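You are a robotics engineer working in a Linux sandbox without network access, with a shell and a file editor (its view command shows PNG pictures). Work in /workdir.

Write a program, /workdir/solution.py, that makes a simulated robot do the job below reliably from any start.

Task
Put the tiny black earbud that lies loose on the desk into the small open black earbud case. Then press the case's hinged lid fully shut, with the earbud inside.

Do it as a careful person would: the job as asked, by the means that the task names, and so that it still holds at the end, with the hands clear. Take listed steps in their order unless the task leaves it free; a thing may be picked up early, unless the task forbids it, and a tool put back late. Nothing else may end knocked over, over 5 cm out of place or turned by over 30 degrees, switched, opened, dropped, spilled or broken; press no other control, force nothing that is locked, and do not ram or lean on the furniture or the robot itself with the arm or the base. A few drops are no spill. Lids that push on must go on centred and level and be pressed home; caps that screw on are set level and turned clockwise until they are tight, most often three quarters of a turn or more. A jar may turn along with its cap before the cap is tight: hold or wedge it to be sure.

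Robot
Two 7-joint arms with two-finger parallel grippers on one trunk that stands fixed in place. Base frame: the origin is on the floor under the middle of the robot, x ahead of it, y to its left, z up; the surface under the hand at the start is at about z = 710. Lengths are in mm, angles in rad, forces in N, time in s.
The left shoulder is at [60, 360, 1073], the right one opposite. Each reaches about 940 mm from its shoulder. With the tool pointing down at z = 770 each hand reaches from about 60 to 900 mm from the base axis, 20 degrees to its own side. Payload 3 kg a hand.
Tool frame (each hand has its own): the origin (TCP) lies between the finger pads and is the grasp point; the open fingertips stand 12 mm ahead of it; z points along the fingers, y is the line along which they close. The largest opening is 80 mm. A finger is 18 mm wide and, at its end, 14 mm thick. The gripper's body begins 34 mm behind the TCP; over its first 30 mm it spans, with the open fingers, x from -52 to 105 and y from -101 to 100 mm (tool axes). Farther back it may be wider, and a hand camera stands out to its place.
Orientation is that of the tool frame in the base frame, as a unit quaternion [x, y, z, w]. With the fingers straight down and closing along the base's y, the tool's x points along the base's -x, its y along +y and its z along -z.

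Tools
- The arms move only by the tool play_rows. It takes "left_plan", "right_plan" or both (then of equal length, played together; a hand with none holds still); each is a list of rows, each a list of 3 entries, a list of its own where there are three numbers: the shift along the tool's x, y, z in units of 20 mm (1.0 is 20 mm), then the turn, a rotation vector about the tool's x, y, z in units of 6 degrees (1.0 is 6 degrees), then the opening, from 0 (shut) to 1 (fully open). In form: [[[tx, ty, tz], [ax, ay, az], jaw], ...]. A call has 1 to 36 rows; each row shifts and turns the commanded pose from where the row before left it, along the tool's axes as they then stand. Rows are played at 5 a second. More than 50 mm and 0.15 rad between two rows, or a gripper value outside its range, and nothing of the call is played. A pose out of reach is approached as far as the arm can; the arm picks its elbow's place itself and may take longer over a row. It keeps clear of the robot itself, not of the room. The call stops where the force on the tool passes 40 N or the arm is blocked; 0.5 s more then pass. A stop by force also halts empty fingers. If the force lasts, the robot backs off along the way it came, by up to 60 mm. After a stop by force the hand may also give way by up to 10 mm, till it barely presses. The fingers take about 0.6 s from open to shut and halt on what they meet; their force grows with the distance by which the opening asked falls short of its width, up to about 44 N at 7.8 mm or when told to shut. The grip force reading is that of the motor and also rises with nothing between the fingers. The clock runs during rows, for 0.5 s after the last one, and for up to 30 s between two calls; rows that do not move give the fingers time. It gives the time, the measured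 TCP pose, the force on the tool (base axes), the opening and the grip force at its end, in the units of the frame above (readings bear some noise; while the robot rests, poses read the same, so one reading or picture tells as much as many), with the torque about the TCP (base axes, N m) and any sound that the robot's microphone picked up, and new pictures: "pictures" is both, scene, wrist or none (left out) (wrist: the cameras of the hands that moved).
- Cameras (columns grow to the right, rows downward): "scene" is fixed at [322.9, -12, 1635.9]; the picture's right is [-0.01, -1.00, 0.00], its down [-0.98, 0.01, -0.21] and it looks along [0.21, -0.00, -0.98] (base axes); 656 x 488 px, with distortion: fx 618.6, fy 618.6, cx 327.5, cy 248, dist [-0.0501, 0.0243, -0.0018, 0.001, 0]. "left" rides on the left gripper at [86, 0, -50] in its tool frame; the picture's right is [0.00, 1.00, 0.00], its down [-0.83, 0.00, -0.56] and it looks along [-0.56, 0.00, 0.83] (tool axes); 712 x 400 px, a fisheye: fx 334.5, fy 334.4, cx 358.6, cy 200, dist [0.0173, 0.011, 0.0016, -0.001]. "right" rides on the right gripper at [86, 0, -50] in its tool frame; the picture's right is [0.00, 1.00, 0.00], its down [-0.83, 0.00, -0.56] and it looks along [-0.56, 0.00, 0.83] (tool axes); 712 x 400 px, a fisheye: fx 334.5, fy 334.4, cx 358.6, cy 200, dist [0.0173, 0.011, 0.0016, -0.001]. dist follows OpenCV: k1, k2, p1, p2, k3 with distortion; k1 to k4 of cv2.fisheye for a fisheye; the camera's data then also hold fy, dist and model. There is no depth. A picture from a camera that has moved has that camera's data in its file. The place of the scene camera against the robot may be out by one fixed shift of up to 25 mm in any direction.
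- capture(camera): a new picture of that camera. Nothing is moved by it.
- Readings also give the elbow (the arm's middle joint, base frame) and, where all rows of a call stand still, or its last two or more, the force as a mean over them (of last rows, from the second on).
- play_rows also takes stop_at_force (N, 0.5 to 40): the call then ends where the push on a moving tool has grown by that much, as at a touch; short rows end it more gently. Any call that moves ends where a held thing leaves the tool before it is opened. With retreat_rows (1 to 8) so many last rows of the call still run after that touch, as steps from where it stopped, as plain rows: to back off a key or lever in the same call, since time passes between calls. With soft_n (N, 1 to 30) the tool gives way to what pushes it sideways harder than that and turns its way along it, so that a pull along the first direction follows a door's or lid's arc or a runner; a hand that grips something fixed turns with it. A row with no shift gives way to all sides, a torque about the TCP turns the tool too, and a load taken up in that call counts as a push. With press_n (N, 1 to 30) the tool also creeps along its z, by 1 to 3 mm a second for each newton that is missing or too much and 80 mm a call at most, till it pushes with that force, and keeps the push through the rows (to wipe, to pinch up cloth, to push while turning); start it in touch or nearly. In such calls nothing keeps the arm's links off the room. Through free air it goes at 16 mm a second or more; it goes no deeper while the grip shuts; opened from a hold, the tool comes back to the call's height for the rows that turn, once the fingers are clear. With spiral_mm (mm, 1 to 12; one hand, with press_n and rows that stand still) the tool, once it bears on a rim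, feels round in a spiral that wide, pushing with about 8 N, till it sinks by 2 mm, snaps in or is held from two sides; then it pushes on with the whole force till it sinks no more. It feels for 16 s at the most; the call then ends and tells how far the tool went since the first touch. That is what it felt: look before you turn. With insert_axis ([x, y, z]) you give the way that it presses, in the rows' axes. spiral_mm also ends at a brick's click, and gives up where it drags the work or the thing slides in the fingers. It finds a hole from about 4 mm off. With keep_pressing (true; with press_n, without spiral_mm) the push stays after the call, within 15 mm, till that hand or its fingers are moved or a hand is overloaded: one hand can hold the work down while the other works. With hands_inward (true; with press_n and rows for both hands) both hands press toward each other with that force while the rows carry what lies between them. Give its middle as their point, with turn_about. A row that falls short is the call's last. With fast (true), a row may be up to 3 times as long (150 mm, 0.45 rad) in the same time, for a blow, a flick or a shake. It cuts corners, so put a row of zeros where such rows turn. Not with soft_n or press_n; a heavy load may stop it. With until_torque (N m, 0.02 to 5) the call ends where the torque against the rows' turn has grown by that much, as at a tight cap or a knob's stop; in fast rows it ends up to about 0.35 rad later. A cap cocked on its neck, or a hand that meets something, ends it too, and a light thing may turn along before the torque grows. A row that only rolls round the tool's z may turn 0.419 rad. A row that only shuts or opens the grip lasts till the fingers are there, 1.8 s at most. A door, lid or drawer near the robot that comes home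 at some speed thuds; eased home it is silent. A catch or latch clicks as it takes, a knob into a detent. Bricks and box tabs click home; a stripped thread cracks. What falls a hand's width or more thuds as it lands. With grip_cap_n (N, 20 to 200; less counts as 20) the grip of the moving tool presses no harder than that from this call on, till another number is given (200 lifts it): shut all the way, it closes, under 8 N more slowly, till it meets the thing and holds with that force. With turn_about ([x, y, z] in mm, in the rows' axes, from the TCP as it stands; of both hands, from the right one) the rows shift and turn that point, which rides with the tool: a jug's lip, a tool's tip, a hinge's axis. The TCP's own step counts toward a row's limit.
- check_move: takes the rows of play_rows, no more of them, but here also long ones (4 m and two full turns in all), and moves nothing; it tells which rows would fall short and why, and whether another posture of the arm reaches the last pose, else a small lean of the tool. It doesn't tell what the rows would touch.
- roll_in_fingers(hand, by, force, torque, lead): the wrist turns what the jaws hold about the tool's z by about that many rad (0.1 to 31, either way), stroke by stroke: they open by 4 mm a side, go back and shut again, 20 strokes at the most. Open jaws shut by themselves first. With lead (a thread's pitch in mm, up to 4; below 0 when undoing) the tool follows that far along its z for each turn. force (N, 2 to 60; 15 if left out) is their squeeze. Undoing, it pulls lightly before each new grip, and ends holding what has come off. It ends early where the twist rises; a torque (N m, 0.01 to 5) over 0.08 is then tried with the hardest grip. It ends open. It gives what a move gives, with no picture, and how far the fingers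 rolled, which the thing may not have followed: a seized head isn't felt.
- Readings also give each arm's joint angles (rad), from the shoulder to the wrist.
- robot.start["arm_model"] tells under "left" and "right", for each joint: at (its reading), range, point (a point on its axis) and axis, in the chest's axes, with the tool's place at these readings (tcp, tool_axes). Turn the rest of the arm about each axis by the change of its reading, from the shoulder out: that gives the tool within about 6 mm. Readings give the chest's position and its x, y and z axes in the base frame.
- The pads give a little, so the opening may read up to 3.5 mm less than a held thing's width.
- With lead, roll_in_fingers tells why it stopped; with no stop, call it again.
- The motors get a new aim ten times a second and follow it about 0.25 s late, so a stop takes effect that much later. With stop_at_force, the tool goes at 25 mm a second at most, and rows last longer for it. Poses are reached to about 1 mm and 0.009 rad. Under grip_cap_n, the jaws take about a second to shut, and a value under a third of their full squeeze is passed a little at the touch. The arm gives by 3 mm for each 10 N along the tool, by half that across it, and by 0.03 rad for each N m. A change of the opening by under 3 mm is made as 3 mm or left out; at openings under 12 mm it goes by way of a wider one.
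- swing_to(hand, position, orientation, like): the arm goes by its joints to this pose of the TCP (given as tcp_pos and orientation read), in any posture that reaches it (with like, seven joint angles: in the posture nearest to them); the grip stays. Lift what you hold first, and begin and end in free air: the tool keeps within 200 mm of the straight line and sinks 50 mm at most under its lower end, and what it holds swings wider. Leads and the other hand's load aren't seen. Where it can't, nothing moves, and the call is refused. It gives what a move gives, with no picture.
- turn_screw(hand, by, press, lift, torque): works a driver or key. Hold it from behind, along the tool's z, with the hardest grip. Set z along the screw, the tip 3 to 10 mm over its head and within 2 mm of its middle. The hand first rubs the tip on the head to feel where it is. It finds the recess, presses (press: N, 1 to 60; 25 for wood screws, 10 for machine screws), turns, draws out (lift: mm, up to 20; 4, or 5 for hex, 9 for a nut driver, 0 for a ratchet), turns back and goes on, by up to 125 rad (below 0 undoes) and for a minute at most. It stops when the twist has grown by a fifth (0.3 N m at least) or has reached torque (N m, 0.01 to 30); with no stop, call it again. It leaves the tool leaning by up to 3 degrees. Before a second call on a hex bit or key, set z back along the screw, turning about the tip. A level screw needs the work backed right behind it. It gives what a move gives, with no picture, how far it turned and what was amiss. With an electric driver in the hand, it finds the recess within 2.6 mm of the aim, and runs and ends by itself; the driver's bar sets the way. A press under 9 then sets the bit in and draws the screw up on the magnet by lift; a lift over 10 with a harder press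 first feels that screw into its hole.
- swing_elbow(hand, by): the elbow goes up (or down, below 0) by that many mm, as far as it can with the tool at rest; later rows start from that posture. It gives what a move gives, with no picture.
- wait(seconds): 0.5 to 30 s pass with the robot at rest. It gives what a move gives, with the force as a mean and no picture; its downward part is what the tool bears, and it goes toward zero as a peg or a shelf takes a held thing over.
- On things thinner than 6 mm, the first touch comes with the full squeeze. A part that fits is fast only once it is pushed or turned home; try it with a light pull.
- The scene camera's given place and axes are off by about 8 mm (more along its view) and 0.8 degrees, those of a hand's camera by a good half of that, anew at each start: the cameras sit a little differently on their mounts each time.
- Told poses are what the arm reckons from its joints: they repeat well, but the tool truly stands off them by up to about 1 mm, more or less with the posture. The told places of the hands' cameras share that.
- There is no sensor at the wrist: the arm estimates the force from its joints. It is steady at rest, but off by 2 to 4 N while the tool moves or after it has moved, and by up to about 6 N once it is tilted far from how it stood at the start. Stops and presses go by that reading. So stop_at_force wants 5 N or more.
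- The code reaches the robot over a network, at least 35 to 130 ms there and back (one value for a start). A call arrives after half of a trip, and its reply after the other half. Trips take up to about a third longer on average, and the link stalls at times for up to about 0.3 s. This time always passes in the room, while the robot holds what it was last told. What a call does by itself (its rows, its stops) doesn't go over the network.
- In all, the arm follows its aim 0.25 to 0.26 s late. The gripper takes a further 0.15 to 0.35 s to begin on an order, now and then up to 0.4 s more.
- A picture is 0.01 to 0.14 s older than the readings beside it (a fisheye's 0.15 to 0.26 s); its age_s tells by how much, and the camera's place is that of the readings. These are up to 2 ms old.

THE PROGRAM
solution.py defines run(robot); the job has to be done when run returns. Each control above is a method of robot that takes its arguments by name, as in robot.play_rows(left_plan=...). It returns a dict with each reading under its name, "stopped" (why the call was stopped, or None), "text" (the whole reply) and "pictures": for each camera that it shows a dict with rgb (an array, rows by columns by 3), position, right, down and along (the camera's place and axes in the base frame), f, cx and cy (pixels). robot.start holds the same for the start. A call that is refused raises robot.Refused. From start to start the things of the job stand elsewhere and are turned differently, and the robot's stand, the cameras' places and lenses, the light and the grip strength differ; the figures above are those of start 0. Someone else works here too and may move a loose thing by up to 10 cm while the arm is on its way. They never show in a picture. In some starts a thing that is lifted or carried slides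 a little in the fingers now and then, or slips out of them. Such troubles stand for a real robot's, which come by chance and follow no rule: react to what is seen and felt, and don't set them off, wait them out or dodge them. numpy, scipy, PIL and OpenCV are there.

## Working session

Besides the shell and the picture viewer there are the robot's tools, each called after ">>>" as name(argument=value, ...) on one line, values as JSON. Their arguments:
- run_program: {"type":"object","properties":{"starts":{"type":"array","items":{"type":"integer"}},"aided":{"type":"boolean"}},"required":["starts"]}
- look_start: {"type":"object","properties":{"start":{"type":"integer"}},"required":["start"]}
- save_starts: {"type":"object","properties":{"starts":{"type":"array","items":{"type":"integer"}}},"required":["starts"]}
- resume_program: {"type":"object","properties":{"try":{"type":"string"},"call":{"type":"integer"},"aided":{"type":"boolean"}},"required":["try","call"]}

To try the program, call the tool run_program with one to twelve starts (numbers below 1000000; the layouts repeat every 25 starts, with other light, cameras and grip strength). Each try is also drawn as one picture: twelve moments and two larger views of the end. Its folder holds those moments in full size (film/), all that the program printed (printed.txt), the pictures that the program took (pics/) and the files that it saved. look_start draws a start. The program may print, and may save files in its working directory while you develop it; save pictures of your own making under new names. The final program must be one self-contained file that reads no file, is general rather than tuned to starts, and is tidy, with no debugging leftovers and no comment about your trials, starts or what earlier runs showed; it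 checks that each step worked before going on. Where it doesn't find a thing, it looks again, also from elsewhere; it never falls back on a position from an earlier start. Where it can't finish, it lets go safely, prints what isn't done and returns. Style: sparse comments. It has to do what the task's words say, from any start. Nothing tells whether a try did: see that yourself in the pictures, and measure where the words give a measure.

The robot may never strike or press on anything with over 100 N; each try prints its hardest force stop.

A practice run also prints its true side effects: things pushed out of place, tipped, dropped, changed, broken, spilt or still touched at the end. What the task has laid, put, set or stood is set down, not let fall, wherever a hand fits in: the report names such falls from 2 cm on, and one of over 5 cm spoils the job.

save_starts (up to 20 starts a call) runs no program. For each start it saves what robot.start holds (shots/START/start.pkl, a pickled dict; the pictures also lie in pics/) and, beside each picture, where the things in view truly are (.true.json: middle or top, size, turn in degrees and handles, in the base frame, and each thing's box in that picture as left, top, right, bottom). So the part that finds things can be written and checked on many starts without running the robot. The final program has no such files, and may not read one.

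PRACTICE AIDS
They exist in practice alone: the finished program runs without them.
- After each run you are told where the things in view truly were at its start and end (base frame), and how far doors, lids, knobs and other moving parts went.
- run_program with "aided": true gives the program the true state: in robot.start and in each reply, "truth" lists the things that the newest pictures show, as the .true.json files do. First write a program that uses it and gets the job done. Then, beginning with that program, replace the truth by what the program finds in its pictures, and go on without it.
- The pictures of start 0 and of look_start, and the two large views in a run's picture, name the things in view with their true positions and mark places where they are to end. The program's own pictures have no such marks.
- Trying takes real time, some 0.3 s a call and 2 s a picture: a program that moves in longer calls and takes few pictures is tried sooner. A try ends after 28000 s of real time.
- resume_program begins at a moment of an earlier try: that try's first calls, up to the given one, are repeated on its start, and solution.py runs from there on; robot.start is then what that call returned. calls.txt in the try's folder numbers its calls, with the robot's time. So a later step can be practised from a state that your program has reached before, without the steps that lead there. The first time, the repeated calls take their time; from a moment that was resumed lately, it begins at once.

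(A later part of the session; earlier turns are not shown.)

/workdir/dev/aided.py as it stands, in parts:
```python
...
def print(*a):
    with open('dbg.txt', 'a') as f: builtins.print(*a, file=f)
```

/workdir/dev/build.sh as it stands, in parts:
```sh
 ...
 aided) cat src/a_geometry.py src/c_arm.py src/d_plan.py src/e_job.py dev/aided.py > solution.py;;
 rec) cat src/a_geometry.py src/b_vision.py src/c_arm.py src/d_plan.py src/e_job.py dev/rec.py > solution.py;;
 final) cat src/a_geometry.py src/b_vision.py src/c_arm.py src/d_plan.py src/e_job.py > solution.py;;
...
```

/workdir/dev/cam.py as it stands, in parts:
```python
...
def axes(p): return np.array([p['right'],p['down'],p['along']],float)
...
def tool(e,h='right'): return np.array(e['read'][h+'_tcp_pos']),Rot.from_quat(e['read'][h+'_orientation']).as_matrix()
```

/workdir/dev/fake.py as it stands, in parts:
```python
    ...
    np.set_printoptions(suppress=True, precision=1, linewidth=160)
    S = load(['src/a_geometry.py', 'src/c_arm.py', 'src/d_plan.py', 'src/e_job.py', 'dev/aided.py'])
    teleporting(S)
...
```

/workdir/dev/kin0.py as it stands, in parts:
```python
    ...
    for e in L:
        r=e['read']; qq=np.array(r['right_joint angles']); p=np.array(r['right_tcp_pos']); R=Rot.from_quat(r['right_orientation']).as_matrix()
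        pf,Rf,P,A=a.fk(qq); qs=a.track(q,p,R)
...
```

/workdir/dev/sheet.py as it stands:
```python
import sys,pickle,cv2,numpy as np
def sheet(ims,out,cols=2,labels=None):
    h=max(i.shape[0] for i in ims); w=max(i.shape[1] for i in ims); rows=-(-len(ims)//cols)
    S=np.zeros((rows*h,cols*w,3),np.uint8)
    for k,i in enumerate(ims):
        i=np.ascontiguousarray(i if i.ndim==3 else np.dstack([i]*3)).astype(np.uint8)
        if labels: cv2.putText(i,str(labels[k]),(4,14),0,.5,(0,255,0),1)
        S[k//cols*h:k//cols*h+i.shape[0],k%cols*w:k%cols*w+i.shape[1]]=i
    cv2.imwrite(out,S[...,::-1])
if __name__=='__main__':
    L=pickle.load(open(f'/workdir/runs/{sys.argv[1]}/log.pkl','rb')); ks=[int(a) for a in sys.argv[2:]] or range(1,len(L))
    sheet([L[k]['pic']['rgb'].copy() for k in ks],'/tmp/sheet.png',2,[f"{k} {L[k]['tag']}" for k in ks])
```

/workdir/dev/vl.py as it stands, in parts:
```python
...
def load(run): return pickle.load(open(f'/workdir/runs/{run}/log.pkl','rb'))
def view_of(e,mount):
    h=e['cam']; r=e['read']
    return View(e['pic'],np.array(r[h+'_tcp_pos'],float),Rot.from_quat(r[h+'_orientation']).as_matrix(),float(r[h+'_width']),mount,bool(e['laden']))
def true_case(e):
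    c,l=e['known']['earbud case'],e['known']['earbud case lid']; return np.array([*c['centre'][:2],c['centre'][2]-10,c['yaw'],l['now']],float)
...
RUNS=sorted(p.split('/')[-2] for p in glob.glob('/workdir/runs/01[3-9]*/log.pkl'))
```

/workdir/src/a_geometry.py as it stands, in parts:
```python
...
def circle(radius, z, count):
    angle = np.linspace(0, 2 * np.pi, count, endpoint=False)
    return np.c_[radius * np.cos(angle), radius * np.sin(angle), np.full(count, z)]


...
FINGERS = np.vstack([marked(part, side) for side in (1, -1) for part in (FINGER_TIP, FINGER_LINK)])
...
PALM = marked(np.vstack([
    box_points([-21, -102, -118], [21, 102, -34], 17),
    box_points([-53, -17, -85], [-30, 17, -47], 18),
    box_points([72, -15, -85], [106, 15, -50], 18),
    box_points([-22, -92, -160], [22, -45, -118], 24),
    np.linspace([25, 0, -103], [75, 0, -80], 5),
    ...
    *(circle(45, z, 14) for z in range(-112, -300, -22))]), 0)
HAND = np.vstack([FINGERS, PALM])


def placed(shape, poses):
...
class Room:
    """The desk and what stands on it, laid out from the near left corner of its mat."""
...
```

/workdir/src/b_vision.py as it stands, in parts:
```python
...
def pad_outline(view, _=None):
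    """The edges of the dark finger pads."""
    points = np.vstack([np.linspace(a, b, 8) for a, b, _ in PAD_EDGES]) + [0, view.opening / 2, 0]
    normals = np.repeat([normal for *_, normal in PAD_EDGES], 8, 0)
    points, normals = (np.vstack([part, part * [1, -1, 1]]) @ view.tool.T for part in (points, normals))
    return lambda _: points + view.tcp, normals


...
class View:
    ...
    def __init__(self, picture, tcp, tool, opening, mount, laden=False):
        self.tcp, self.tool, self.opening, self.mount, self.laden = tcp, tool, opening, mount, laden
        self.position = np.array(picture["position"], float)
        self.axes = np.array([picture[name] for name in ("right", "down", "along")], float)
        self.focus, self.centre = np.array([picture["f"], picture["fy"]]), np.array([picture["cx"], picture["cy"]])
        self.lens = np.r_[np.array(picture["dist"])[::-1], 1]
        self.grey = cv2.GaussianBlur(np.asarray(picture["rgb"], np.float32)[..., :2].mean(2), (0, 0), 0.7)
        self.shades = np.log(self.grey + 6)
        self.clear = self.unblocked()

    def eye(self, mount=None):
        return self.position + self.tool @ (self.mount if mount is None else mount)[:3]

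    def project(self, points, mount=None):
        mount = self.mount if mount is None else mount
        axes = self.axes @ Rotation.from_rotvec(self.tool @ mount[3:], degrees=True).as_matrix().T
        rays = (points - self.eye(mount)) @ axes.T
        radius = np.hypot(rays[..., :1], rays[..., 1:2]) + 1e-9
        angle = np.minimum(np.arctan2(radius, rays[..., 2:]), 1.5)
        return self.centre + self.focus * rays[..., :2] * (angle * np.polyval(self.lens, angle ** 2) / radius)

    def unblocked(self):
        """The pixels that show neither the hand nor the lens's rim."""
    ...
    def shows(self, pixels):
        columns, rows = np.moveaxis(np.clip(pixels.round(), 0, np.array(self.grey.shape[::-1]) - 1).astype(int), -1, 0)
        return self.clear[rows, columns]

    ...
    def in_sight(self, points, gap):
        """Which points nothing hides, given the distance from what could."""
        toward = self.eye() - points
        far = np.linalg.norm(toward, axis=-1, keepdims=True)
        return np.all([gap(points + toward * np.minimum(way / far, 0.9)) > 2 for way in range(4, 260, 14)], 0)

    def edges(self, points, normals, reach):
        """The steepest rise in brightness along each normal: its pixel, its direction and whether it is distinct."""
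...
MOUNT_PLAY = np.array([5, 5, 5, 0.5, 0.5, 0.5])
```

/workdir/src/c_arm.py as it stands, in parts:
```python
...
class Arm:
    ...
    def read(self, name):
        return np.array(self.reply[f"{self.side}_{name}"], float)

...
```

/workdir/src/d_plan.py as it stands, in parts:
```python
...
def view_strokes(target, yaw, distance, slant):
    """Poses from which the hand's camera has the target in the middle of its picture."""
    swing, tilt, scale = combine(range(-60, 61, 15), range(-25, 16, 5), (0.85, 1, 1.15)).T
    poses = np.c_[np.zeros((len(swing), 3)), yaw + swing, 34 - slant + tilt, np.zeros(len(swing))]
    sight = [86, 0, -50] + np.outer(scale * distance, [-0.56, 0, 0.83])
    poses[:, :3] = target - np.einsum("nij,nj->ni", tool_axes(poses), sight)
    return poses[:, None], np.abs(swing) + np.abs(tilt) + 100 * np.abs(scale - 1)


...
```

View /tmp/sheet.png

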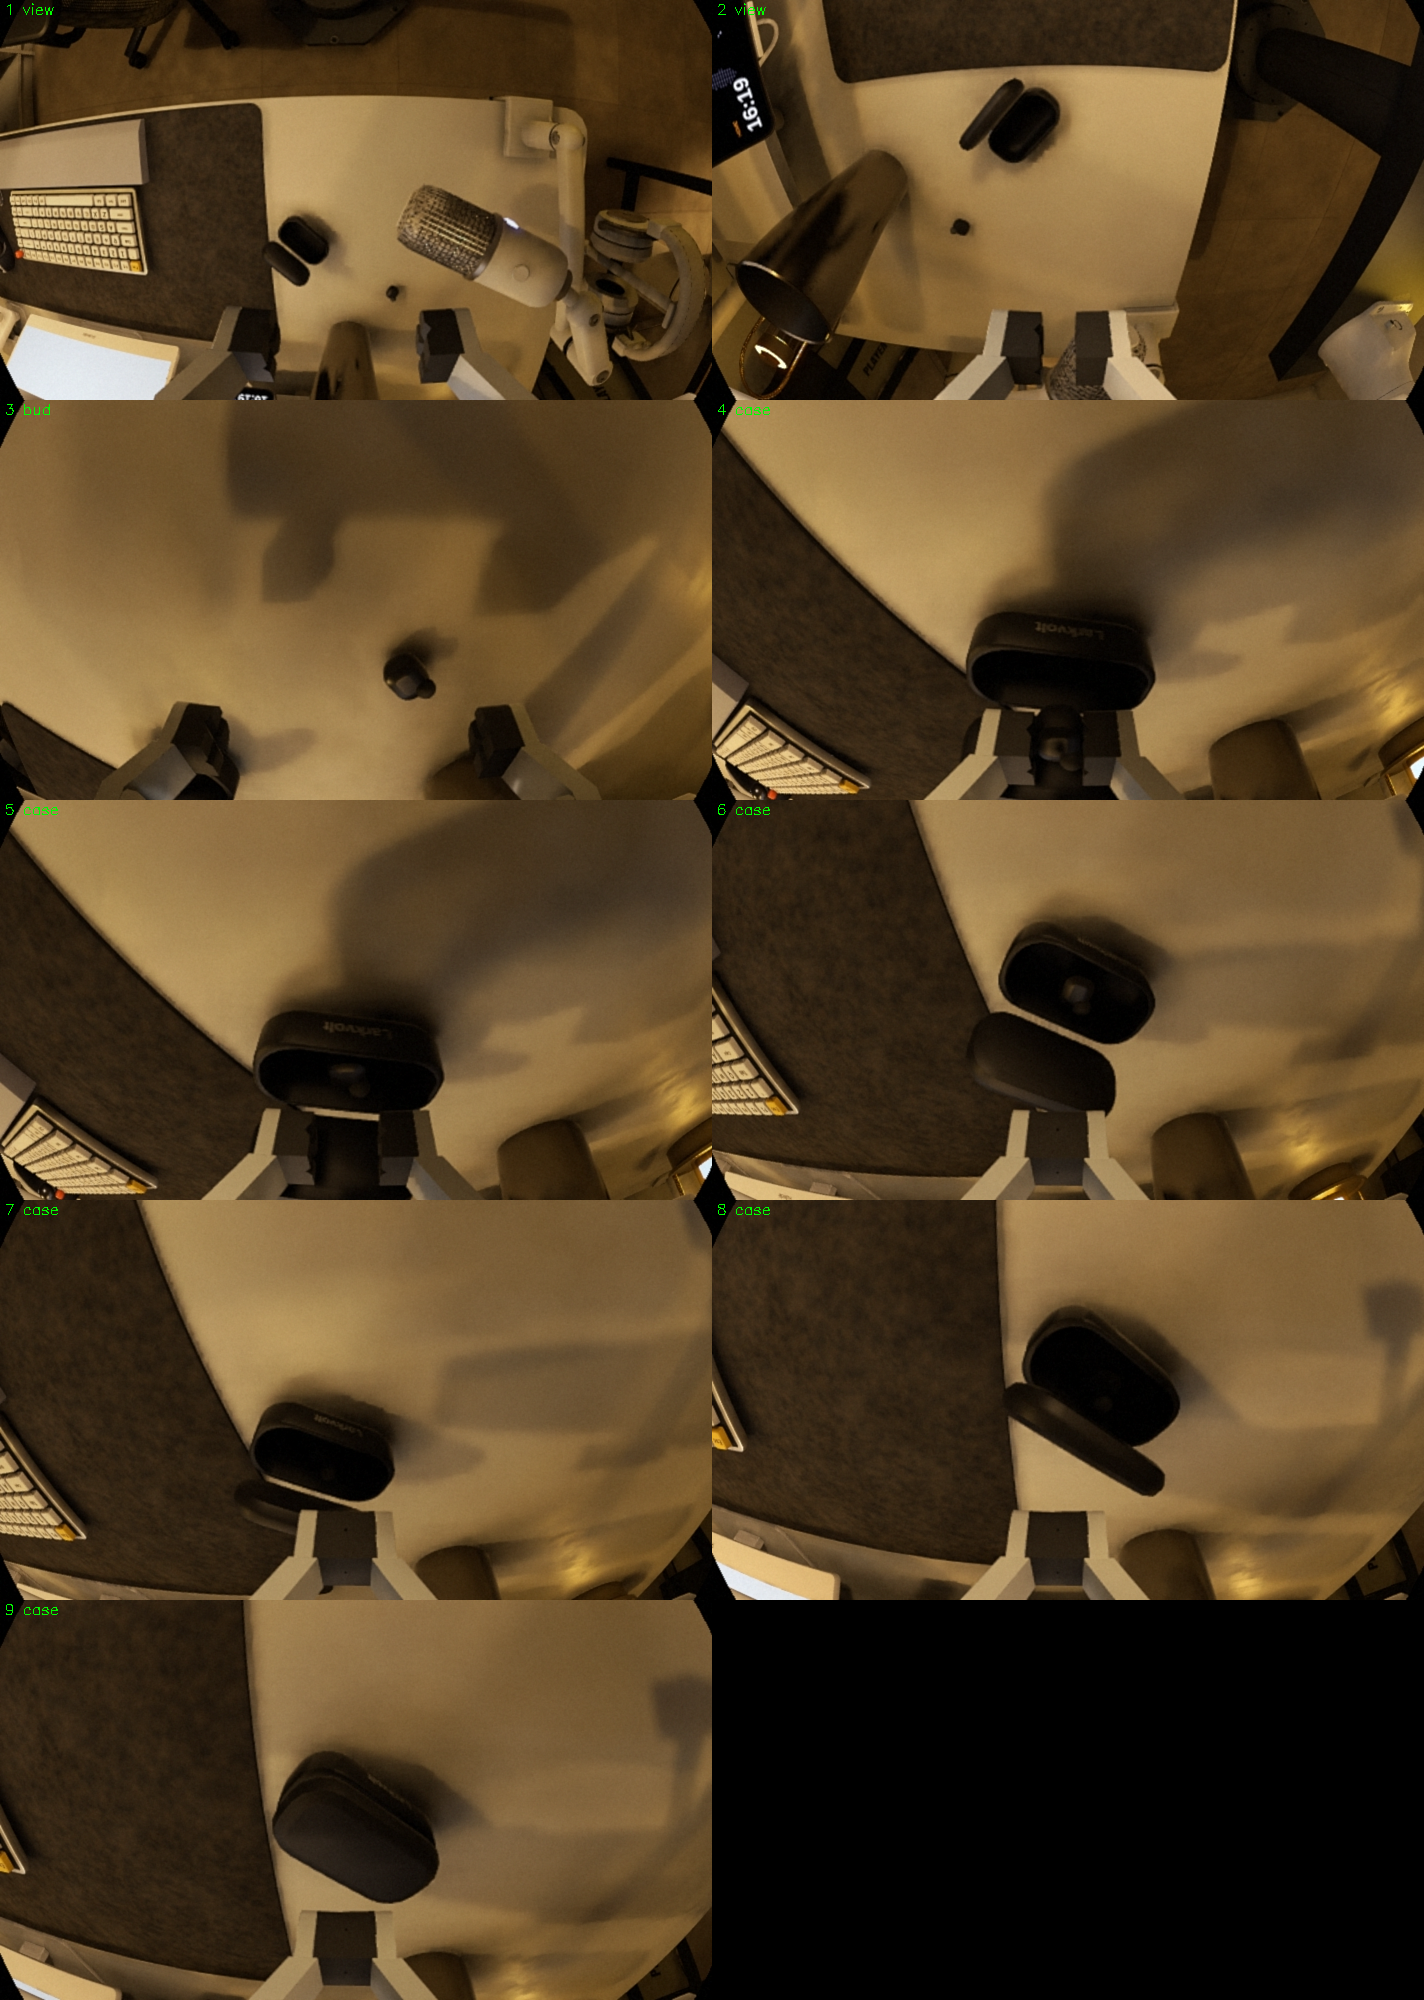

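```bash
cd /workdir/dev && export OMP_NUM_THREADS=1 OPENBLAS_NUM_THREADS=1 && cat > c4.py <<'E'
from vl import *
import json
# mount from truth (case, bud, mat fixed), then the pads' residuals
out={}
for run in RUNS:
  for cam in ('right','left'):
    LL=load(run); L=[e for e in LL if e['cam']==cam]
    if not L: continue
    room=Room(LL[1]['corner']); mount=np.zeros(6)
    V=[view_of(e,mount) for e in L]
    for reach in (14,10,6,4,3,2,2):
        T=[]
        for e,v in zip(L,V):
            items=[(case_outline,true_case(e)),(mat_outline,room.corner)]
            for o,p in items:
                pts,n=o(v,p); pts=pts(p); px,ac,ok=v.edges(pts,n,reach); ok&=v.shows(px)&v.in_sight(pts,room.gap)
                T.append((v,pts[ok],px[ok],ac[ok]))
        f=lambda m: np.concatenate([m/MOUNT_PLAY/2]+[((v.project(p,m)-px)*ac).sum(1) for v,p,px,ac in T])
        mount[:]=optimize.least_squares(f,mount,loss='cauchy',f_scale=max(reach/4,.5),x_scale=MOUNT_PLAY).x
        for v in V: v.clear=v.unblocked()
    r=f(mount)[6:]; out[run,cam]=mount.copy()
    print(run,cam,len(V),mount,'mad %.2f'%np.median(np.abs(r)))
    for v in V[:4]:
        p,n=pad_outline(v); px,ac,ok=v.edges(p(0),n,8); r=((px-v.project(p(0)))*ac).sum(1); r[~ok]=np.nan
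        print('      ',v.opening,np.nanmedian(r.reshape(6,8),1).round(1))
pickle.dump(out,open('mounts.pkl','wb'))
E
python c4.py 2>&1 | grep -v -i warn | grep -v nanmedian
```

```text
013_start0 right 13 [ 5.84  0.09 -7.17  0.03  0.14  0.23] mad 0.48
       44.0 [ 0.1 -0.7  0.   2.2  1.1  0.2]
       9.9 [ 2.1 -1.5  1.6 -1.2 -2.2  0.8]
       47.1 [-0.3 -2.4  2.3  2.5 -2.5  1.9]
       14.3 [2.3 nan 1.2 0.  nan 1. ]
013_start10 right 11 [ 2.28  5.13 -2.22  0.12 -0.22  0.09] mad 0.51
       42.9 [-0.2 -0.1 -0.9  0.5  nan  nan]
       10.1 [ 3.7 -2.3  1.5 -4.2 -2.2  0.8]
       46.0 [ 2.7 -1.2  0.  -2.3 -1.  -0.7]
       14.4 [ 1.   6.4  5.4 -1.1  4.5 -2.5]
013_start16 right 11 [-1.97 -1.03 -2.31  0.13 -0.19 -0.18] mad 0.53
       44.1 [-2.  -3.2  3.4  5.4 -3.8  nan]
       9.9 [ 3.  -4.5  4.2 -1.8 -5.   4.3]
       80.2 [-2.4  nan  7.6  5.2 -7.2  6.6]
       80.2 [-1.4  nan  nan  4.  -7.3  6.9]
013_start19 right 11 [ 0.57 -1.89 -2.45 -0.34 -0.22 -0.21] mad 0.49
       45.0 [-2.1 -4.5  3.  -0.8  3.3  nan]
       10.1 [-0.5 -1.9  2.3  0.5 -2.5  1.5]
       46.1 [-1.3 -3.5  2.9  0.2 -4.   2. ]
       17.4 [-2.1 -0.9  1.7  1.1 -4.3  1.7]
013_start22 right 14 [-1.93  1.92  7.33 -0.27 -0.02 -0.15] mad 0.51
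       44.0 [ 5.8  4.  -3.2  1.9  3.2  5.6]
       9.9 [ 0.5 -0.3  0.5  1.5 -0.9  0.3]
       79.9 [ 2.3  2.  -2.4  3.8  1.6  0.3]
       79.9 [ 2.5 -0.4 -0.7  2.3  0.5  nan]
013_start3 right 9 [-0.53  4.04  4.8   0.27  0.05  0.11] mad 0.46
       44.0 [ 2.4  3.6 -5.5 -1.5  3.6 -5.1]
       10.0 [ 1.   1.8 -1.5 -1.1  1.2 -3.1]
       45.8 [-0.9  1.   nan -0.5  0.6 -2.9]
       14.4 [ 0.   7.  -2.2 -0.5  5.  -2. ]
014_start0 right 13 [ 5.69 -0.36 -7.46 -0.04  0.18  0.24] mad 0.47
       44.0 [-1.3 -1.7  1.   3.5 -0.6  nan]
       9.9 [ 1.1 -2.   2.  -0.1 -2.5  1.6]
       47.1 [-1.8 -3.2  3.2  3.7 -3.1  2.6]
       14.3 [0.2 nan 1.7 1.7 nan 1.5]
015_start0 right 9 [ 5.66 -0.62 -6.78 -0.12  0.17  0.2 ] mad 0.46
       44.0 [-1.7 -1.   0.   3.2  0.  -0.5]
       9.9 [ 0.4 -0.1  0.1  1.  -0.7 -0.7]
       47.1 [-2.7 -1.9  1.8  4.  -1.8  0.9]
       14.3 [ 0.5  nan  0.1  1.   nan -0.1]
015_start18 right 13 [ 0.94  1.42 -1.99  0.1  -0.   -0.06] mad 0.44
       43.9 [ 2.4 -5.3  4.6 -0.8 -5.4  nan]
       10.0 [-2.  -3.2  2.8  3.4 -3.5  2.1]
       80.0 [ 3.5 -1.8  1.8 -0.5 -2.5  1.9]
       80.0 [ 3.5 -2.8  2.8 -1.1 -3.5  3.2]
016_start21 right 4 [ 6.61  3.49 -5.11  0.34  0.03  0.32] mad 0.47
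       42.9 [ 1.7  5.9 -2.7 -2.4  nan -2.3]
       9.9 [ 5.9  3.  -3.5 -4.4  2.5 -3. ]
       77.9 [ 7.3  0.9 -1.9 -5.7  0.8 -1.6]
       77.9 [-0.7 -1.8 -0.4 -1.9  1.3  0.5]
016_start23 right 9 [-1.38  3.   -2.81  0.07  0.02 -0.41] mad 0.59
       44.0 [-1.  -7.3  4.5 -5.   nan  nan]
       9.9 [ 1.5 -2.7  1.5 -2.1 -3.5  1.5]
       45.0 [ 4.9  1.5  1.2 -6.5 -4.2  2.5]
       20.8 [-1.   nan  2.9 -3.   5.2  7.2]
016_start5 right 6 [-2.72  0.62  6.27  0.16  0.15 -0.12] mad 0.53
       44.0 [ 1.  -1.2  1.  -0.4 -2.3  nan]
       9.0 [ 2.7 -0.1  0.1 -1.2 -0.3  2.6]
       78.1 [ 2.5 -1.1  1.4  0.9  1.7  2.2]
       78.1 [ 3.1 -1.   1.1  0.3  1.2  1.5]
016_start5 left 5 [ 1.57 -0.97 -5.2   0.58  0.37 -0.71] mad 0.69
       43.7 [ 1.5 -2.1  nan -3.  -3.6  4.8]
       9.3 [ 4.6 -3.   nan -5.4 -3.   1.8]
       80.0 [-0.6 -4.   3.  -2.8  5.2  4.5]
       14.3 [0.8 nan 4.  nan nan 3.9]
016_start7 right 9 [ 1.71  2.64  0.18 -0.2   0.19 -0.11] mad 0.48
       44.0 [ 3.9 -2.9  3.4  0.5 -2.5  nan]
       10.0 [-3.  -6.2  6.3  3.5 -6.5  5.6]
       80.0 [ 3.8 -1.7  3.8  4.8 -2.   nan]
       14.4 [ 3.1 -4.8  nan -0.2 -2.7  nan]
```

```bash
cd /workdir/dev && export OMP_NUM_THREADS=1 OPENBLAS_NUM_THREADS=1 && cat > c5.py <<'E'
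from vl import *
M=pickle.load(open('mounts.pkl','rb'))
ims=[]
for run in ['016_start7','013_start16']:
    L=[e for e in load(run) if e['cam']=='right']
    for e in L[:6]:
        v=view_of(e,M[run,'right'].copy())
        print(run,(v.position-v.tcp)@v.tool,(v.axes@v.tool)[2].round(4),(v.axes@v.tool)[0].round(4),v.opening,e['pic'].get('age_s'))
        im=(255*(e['pic']['rgb']/255.)**.6).astype(np.uint8)
        im=cv2.resize(im[280:400,150:562],None,fx=2,fy=2,interpolation=cv2.INTER_CUBIC)
        for x,y in v.project(pad_outline(v)[0](0)): cv2.circle(im,(int((x+.5-150)*2*16),int((y+.5-280)*2*16)),16,(0,255,0),-1,cv2.LINE_AA,4)
        ims.append(im)
sheet(ims,'/tmp/sheet.png',2)
E
python c5.py
```

```text
016_start7 [ 86.2    1.37 -50.02] [-0.56 -0.    0.83] [-0.  1. -0.] 44.0 0.222
016_start7 [ 85.04  -0.23 -50.26] [-0.56  0.    0.83] [-0.  1. -0.] 10.0 0.235
016_start7 [ 87.12   0.54 -50.35] [-0.56 -0.    0.83] [-0.  1.  0.] 80.0 0.22
016_start7 [ 86.48   1.28 -50.8 ] [-0.56 -0.    0.83] [-0.  1.  0.] 14.4 0.248
016_start7 [ 86.72   1.04 -50.52] [-0.56 -0.    0.83] [-0.  1.  0.] 19.4 0.226
016_start7 [ 86.47   1.18 -50.15] [-0.56  0.    0.83] [-0.  1. -0.] 0.0 0.24
013_start16 [ 87.39  -0.86 -50.08] [-0.56  0.    0.83] [ 0.  1. -0.] 44.1 0.172
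013_start16 [ 86.74   1.08 -50.26] [-0.56 -0.    0.83] [0. 1. 0.] 9.9 0.179
013_start16 [ 86.7   -1.13 -51.07] [-0.56  0.    0.83] [ 0.  1. -0.] 80.2 0.178
013_start16 [ 86.85  -0.85 -51.09] [-0.56  0.    0.83] [ 0.  1. -0.] 80.2 0.172
013_start16 [ 86.79  -0.56 -50.34] [-0.56 -0.    0.83] [0. 1. 0.] 46.0 0.178
013_start16 [ 86.82  -1.24 -50.41] [-0.56  0.    0.83] [ 0.  1. -0.] 14.4 0.181
```

View /tmp/sheet.png

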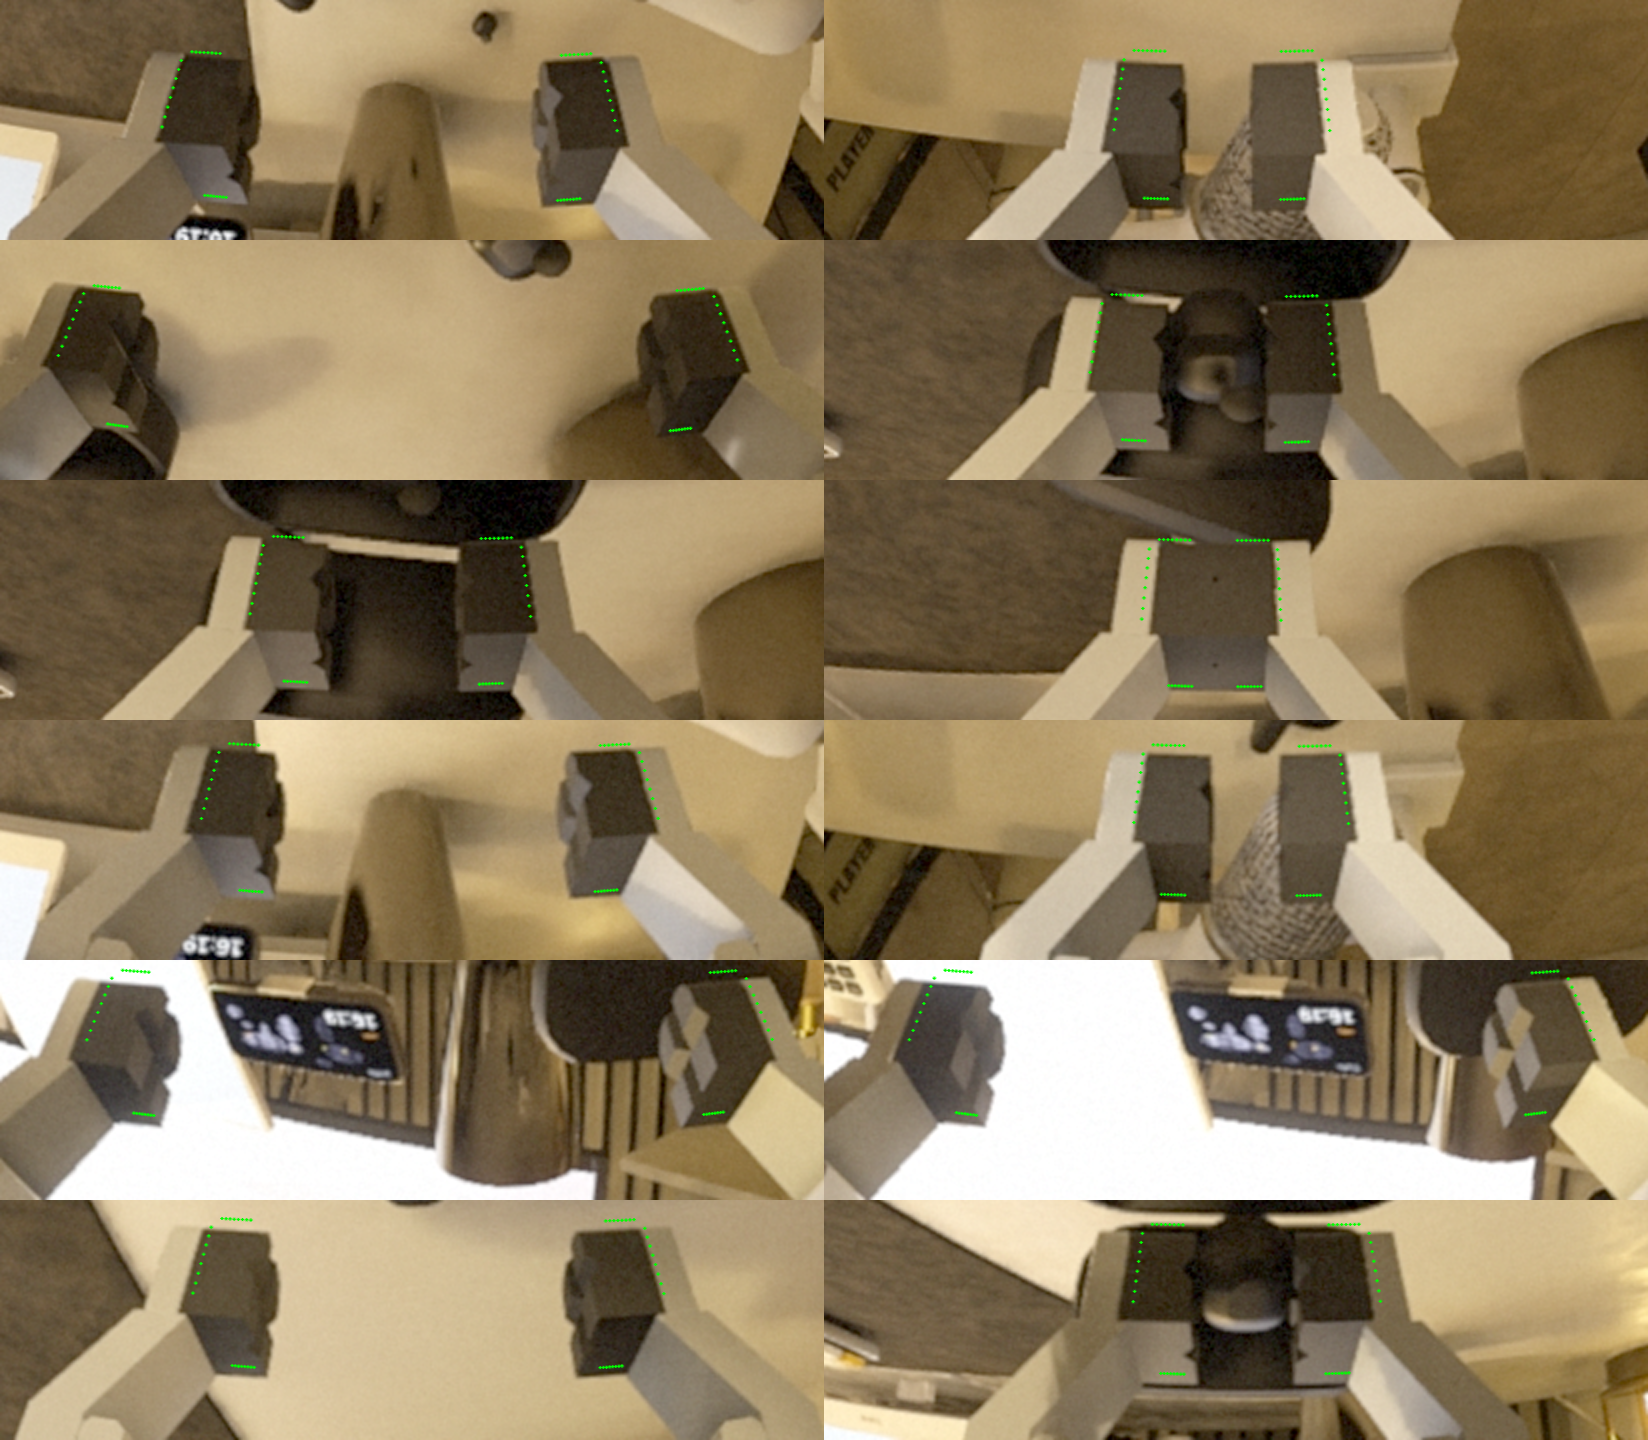

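```bash
cd /workdir/dev && export OMP_NUM_THREADS=1 OPENBLAS_NUM_THREADS=1 && cat > c6.py <<'E'
from vl import *
np.set_printoptions(precision=4)
e=[e for e in load('016_start7') if e['cam']=='right']
for x in e[:4]:
    v=view_of(x,np.zeros(6)); print((v.axes@v.tool).ravel(), v.focus, v.centre, v.lens, x['read']['right_tcp_pos'], x['pic']['position'], x['read']['right_orientation'])
np.set_printoptions(precision=2)
M=pickle.load(open('mounts.pkl','rb'))
for (run,cam),m0 in M.items():
    LL=load(run); L=[e for e in LL if e['cam']==cam]; room=Room(LL[1]['corner'])
    res=[]
    for mode in (0,1):
        mount=m0.copy(); V=[view_of(e,mount) for e in L]
        for v in V:
            if mode: v.position=v.tcp+v.tool@[86,0,-50]
            else: v.tcp=v.position-v.tool@[86,0,-50]
            v.clear=v.unblocked()
        for reach in (5,3,2,2):
            T=[]
            for e,v in zip(L,V):
                for o,p in [(case_outline,true_case(e)),(mat_outline,room.corner)]:
                    pts,n=o(v,p); pts=pts(p); px,ac,ok=v.edges(pts,n,reach); ok&=v.shows(px)&v.in_sight(pts,room.gap)
                    T.append((v,pts[ok],px[ok],ac[ok]))
            f=lambda m: np.concatenate([m/MOUNT_PLAY/2]+[((v.project(p,m)-px)*ac).sum(1) for v,p,px,ac in T])
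            mount[:]=optimize.least_squares(f,mount,loss='cauchy',f_scale=max(reach/4,.5),x_scale=MOUNT_PLAY).x
        r=f(mount)[6:]; res.append('%s n %d mad %.2f'%(mount,len(r),np.median(np.abs(r))))
    print(run,cam,*res)
E
python c6.py
```

```text
[-0.0015  1.     -0.0008 -0.8275 -0.0016 -0.5616 -0.5616 -0.0001  0.8275] [334.5 334.4] [358.6 200. ] [-0.001   0.0016  0.011   0.0173  1.    ] [528.9, 67.4, 1022.1] [ 464.9   68.9 1098.5] [0.0, 0.985, -0.001, -0.173]
[-0.0007  1.     -0.0023 -0.8266 -0.0017 -0.5626 -0.5626  0.0015  0.8267] [334.5 334.4] [358.6 200. ] [-0.001   0.0016  0.011   0.0173  1.    ] [572.6, -5.8, 926.1] [572.3 -90.7 976.6] [-0.706, 0.708, -0.003, 0.001]
[-0.0004  1.      0.0005 -0.8278 -0.0001 -0.5611 -0.5611 -0.0006  0.8277] [334.5 334.4] [358.6 200. ] [-0.001   0.0016  0.011   0.0173  1.    ] [662.7, 106.2, 754.5] [632.1 177.2 818.9] [0.545, 0.834, 0.047, -0.071]
[-0.0006  1.      0.0002 -0.8283 -0.0003 -0.5602 -0.5601 -0.0005  0.8283] [334.5 334.4] [358.6 200. ] [-0.001   0.0016  0.011   0.0173  1.    ] [604.5, 6.6, 757.4] [527.9  56.4 798.8] [0.276, 0.96, -0.017, 0.05]
013_start0 right [ 5.85  0.12 -7.2   0.03  0.13  0.23] n 1504 mad 0.48 [ 6.69  0.38 -7.33  0.06  0.11  0.25] n 1540 mad 0.27
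013_start10 right [ 2.29  5.14 -2.22  0.12 -0.23  0.08] n 1603 mad 0.51 [ 3.91  4.79 -2.66  0.07 -0.33  0.02] n 1605 mad 0.51
013_start16 right [-1.97 -1.06 -2.31  0.13 -0.18 -0.18] n 763 mad 0.53 [-1.48 -0.4  -2.64  0.14 -0.09  0.01] n 936 mad 0.63
013_start19 right [ 0.61 -1.91 -2.47 -0.34 -0.22 -0.21] n 1126 mad 0.49 [ 1.72 -1.77 -3.28 -0.29 -0.27 -0.2 ] n 1236 mad 0.47
013_start22 right [-1.91  1.92  7.34 -0.27 -0.03 -0.15] n 1656 mad 0.51 [-2.91  2.44  6.83 -0.32  0.12 -0.17] n 1664 mad 0.50
013_start3 right [-0.53  4.04  4.8   0.27  0.05  0.11] n 748 mad 0.46 [-0.27  3.3   2.56  0.12  0.23 -0.09] n 1006 mad 0.51
014_start0 right [ 5.69 -0.37 -7.46 -0.04  0.18  0.24] n 1482 mad 0.46 [ 6.43  0.28 -7.91  0.01  0.25  0.26] n 1517 mad 0.27
015_start0 right [ 5.65 -0.62 -6.78 -0.12  0.17  0.2 ] n 898 mad 0.45 [ 6.23  0.05 -7.25 -0.06  0.24  0.25] n 929 mad 0.26
015_start18 right [ 0.94  1.42 -1.99  0.1   0.   -0.06] n 1264 mad 0.44 [ 0.61  1.72 -2.27  0.04 -0.04 -0.  ] n 1190 mad 0.50
016_start21 right [ 6.58  3.56 -5.18  0.35  0.04  0.33] n 450 mad 0.47 [ 6.14  2.89 -6.88  0.38  0.4   0.24] n 422 mad 0.28
016_start23 right [-1.85  3.02 -2.81 -0.11  0.07 -0.05] n 860 mad 0.57 [-0.15  2.06 -3.42 -0.19 -0.18 -0.1 ] n 878 mad 0.42
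016_start5 right [-2.71  0.62  6.28  0.16  0.14 -0.12] n 605 mad 0.53 [-1.81  0.22  5.96  0.12  0.08 -0.08] n 650 mad 0.45
016_start5 left [ 1.59 -0.91 -5.38  0.53  0.36 -0.63] n 505 mad 0.72 [ 2.82 -1.08 -6.67  0.45  0.41 -0.55] n 523 mad 0.47
016_start7 right [ 1.75  2.67  0.16 -0.2   0.18 -0.11] n 947 mad 0.48 [ 1.52  3.83  0.61 -0.06  0.12 -0.18] n 956 mad 0.50
```

```bash
cd /workdir && python - <<'E'
p='src/b_vision.py'; s=open(p).read()
s=s.replace('''        self.position = np.array(picture["position"], float)
''','')
s=s.replace("return self.position + self.tool @ (self.mount if mount is None else mount)[:3]","return self.tcp + self.tool @ (CAMERA + (self.mount if mount is None else mount)[:3])")
open(p,'w').write(s)
p='src/a_geometry.py'; s=open(p).read()
s=s.replace("HAND = np.vstack([FINGERS, PALM])\n","HAND = np.vstack([FINGERS, PALM])\nCAMERA, SIGHT = np.array([86, 0, -50]), np.array([-0.56, 0, 0.83])\n")
open(p,'w').write(s)
p='src/d_plan.py'; s=open(p).read()
s=s.replace("[86, 0, -50] + np.outer(scale * distance, [-0.56, 0, 0.83])","CAMERA + np.outer(scale * distance, SIGHT)")
open(p,'w').write(s)
E
cd dev && export OMP_NUM_THREADS=1 OPENBLAS_NUM_THREADS=1 && python c4.py 2>&1 | grep -v -i warn | grep -v nanmedian
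```

```text
013_start0 right 13 [ 6.7   0.37 -7.32  0.06  0.11  0.25] mad 0.27
       44.0 [ 1.8 -1.5  0.8  0.5  4.8  1.1]
       9.9 [ 0.7 -1.   1.1  0.5 -1.7  0.5]
       47.1 [ 1.6 -1.6  1.3  0.5 -1.7  1.2]
       14.3 [1.5 nan 0.9 0.2 nan 0.8]
013_start10 right 11 [ 3.92  4.78 -2.66  0.07 -0.33  0.02] mad 0.52
       42.9 [-0.7 -1.5  0.9  2.4  nan  nan]
       10.1 [-1.3 -0.9  1.5  1.6 -1.4  0.5]
       46.0 [ 0.2 -1.2  0.5  1.4 -1.1 -0.5]
       14.4 [-0.7  nan  4.9  1.   6.2 -3.5]
013_start16 right 11 [-1.48 -0.38 -2.65  0.14 -0.09  0.02] mad 0.64
       44.1 [ 0.7 -5.5  5.1  0.2 -5.5  nan]
       9.9 [ 0.5 -4.6  4.3  0.8 -5.3  4.3]
       80.2 [ 1.4 -6.2  4.9  0.8 -5.1  3.8]
       80.2 [ 1.4  nan  nan  0.3 -5.5  4. ]
013_start19 right 11 [ 1.7  -1.79 -3.3  -0.29 -0.27 -0.2 ] mad 0.47
       45.0 [ 1.6 -3.   2.5 -1.4  5.6  nan]
       10.1 [ 1.2 -2.5  2.3 -0.8 -3.3  2.5]
       46.1 [ 1.9 -3.4  2.9 -1.5 -4.1  2.9]
       17.4 [ 1.   0.3  2.2 -0.3 -3.7  2.3]
013_start22 right 14 [-2.89  2.46  6.81 -0.31  0.12 -0.17] mad 0.50
       44.0 [ 2.1  0.2  0.   1.5 -0.5  7.8]
       9.9 [ 1.6  0.3  0.2  0.6 -0.1 -0.3]
       79.9 [ 2.7 -0.3  0.4  1.8 -0.5  2.4]
       79.9 [ 2.6 -1.5  0.7  1.8 -0.7  nan]
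013_start3 right 9 [-0.27  3.3   2.54  0.12  0.23 -0.1 ] mad 0.53
       44.0 [-0.3 -0.6  0.1  1.6 -1.   nan]
       10.0 [-1.2 -0.7  1.7  1.9 -1.3  0.2]
       45.8 [-0.1 -0.9  nan  1.7 -1.1  0.2]
       14.4 [-0.9  nan  0.5  1.9  3.2  0.6]
014_start0 right 13 [ 6.42  0.27 -7.89  0.01  0.25  0.26] mad 0.27
       44.0 [ 1.2 -3.2  2.5  0.6  4.1  2.8]
       9.9 [ 0.6 -2.8  2.9  0.2 -3.2  2.7]
       47.1 [ 0.4 -2.8  2.5  1.5 -2.6  2.1]
       14.3 [1.3 nan 1.5 0.5 nan 1.3]
015_start0 right 9 [ 6.23  0.05 -7.25 -0.05  0.24  0.25] mad 0.26
       44.0 [ 0.1 -2.3  1.4  1.1  1.4  1.5]
       9.9 [ 0.3 -1.   1.   0.6 -1.7  0.3]
       47.1 [-0.1 -2.   1.4  1.4 -1.6  0.9]
       14.3 [0.  nan 0.2 1.3 nan 0. ]
015_start18 right 13 [ 0.49  1.65 -2.26  0.02 -0.02  0.  ] mad 0.51
       43.9 [ 1.6 -3.7  3.1  0.5 -3.5  nan]
       10.0 [ 1.3 -3.   2.5 -0.1 -3.2  2. ]
       80.0 [ 2.4 -3.6  4.   0.  -3.6  3.5]
       80.0 [ 1.6 -3.4  3.5  0.  -3.5  3.2]
016_start21 right 4 [ 6.11  2.9  -6.91  0.37  0.4   0.25] mad 0.27
       42.9 [ 2.   4.5  0.9 -3.6  nan  1.7]
       9.9 [ 3.2 -2.2  1.  -3.8 -2.7  1.5]
       77.9 [ 1.9 -2.   0.9 -4.  -2.5  1.4]
       77.9 [ 2.1 -3.   1.5 -3.8 -0.3  2.8]
016_start23 right 9 [ 1.15  1.99 -2.93  0.06 -0.4  -0.59] mad 0.66
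       44.0 [ 2.2 -1.6  0.5 -1.1  nan  nan]
       9.9 [ 0.6 -1.   0.9  0.3 -2.   0.8]
       45.0 [ 2.5  3.7  0.2 -1.  -2.4  1.5]
       20.8 [ 1.4  nan  1.2 -0.3  4.5  6.8]
016_start5 right 6 [-1.83  0.21  5.95  0.13  0.09 -0.09] mad 0.46
       44.0 [ 2.8 -1.1  1.3 -0.9 -1.9  nan]
       9.0 [ 2.  -1.3  1.  -1.1 -1.5  3.9]
       78.1 [ 2.5 -1.4  1.4 -0.1  1.5  1.7]
       78.1 [ 3.  -1.8  1.7 -0.5  1.   1.5]
016_start5 left 5 [ 2.79 -1.09 -6.67  0.45  0.42 -0.55] mad 0.45
       43.7 [ 2.5 -5.4  nan -3.3 -6.   7.8]
       9.3 [ 2.2 -5.7  4.  -3.2 -5.5  4.4]
       80.0 [ 1.9 -5.5  4.8 -3.3  5.   5.6]
       14.3 [4.3 nan 5.5 nan nan 5. ]
016_start7 right 9 [ 1.47  3.83  0.65 -0.06  0.13 -0.18] mad 0.50
       44.0 [ 2.6 -2.8  2.6  0.4 -2.7  nan]
       10.0 [ 2.3 -3.   3.3 -1.2 -3.5  3.2]
       80.0 [ 3.3 -2.2  3.1  0.1 -3.   nan]
       14.4 [ 2.1 -3.2  nan -0.6 -1.1  6.9]
```

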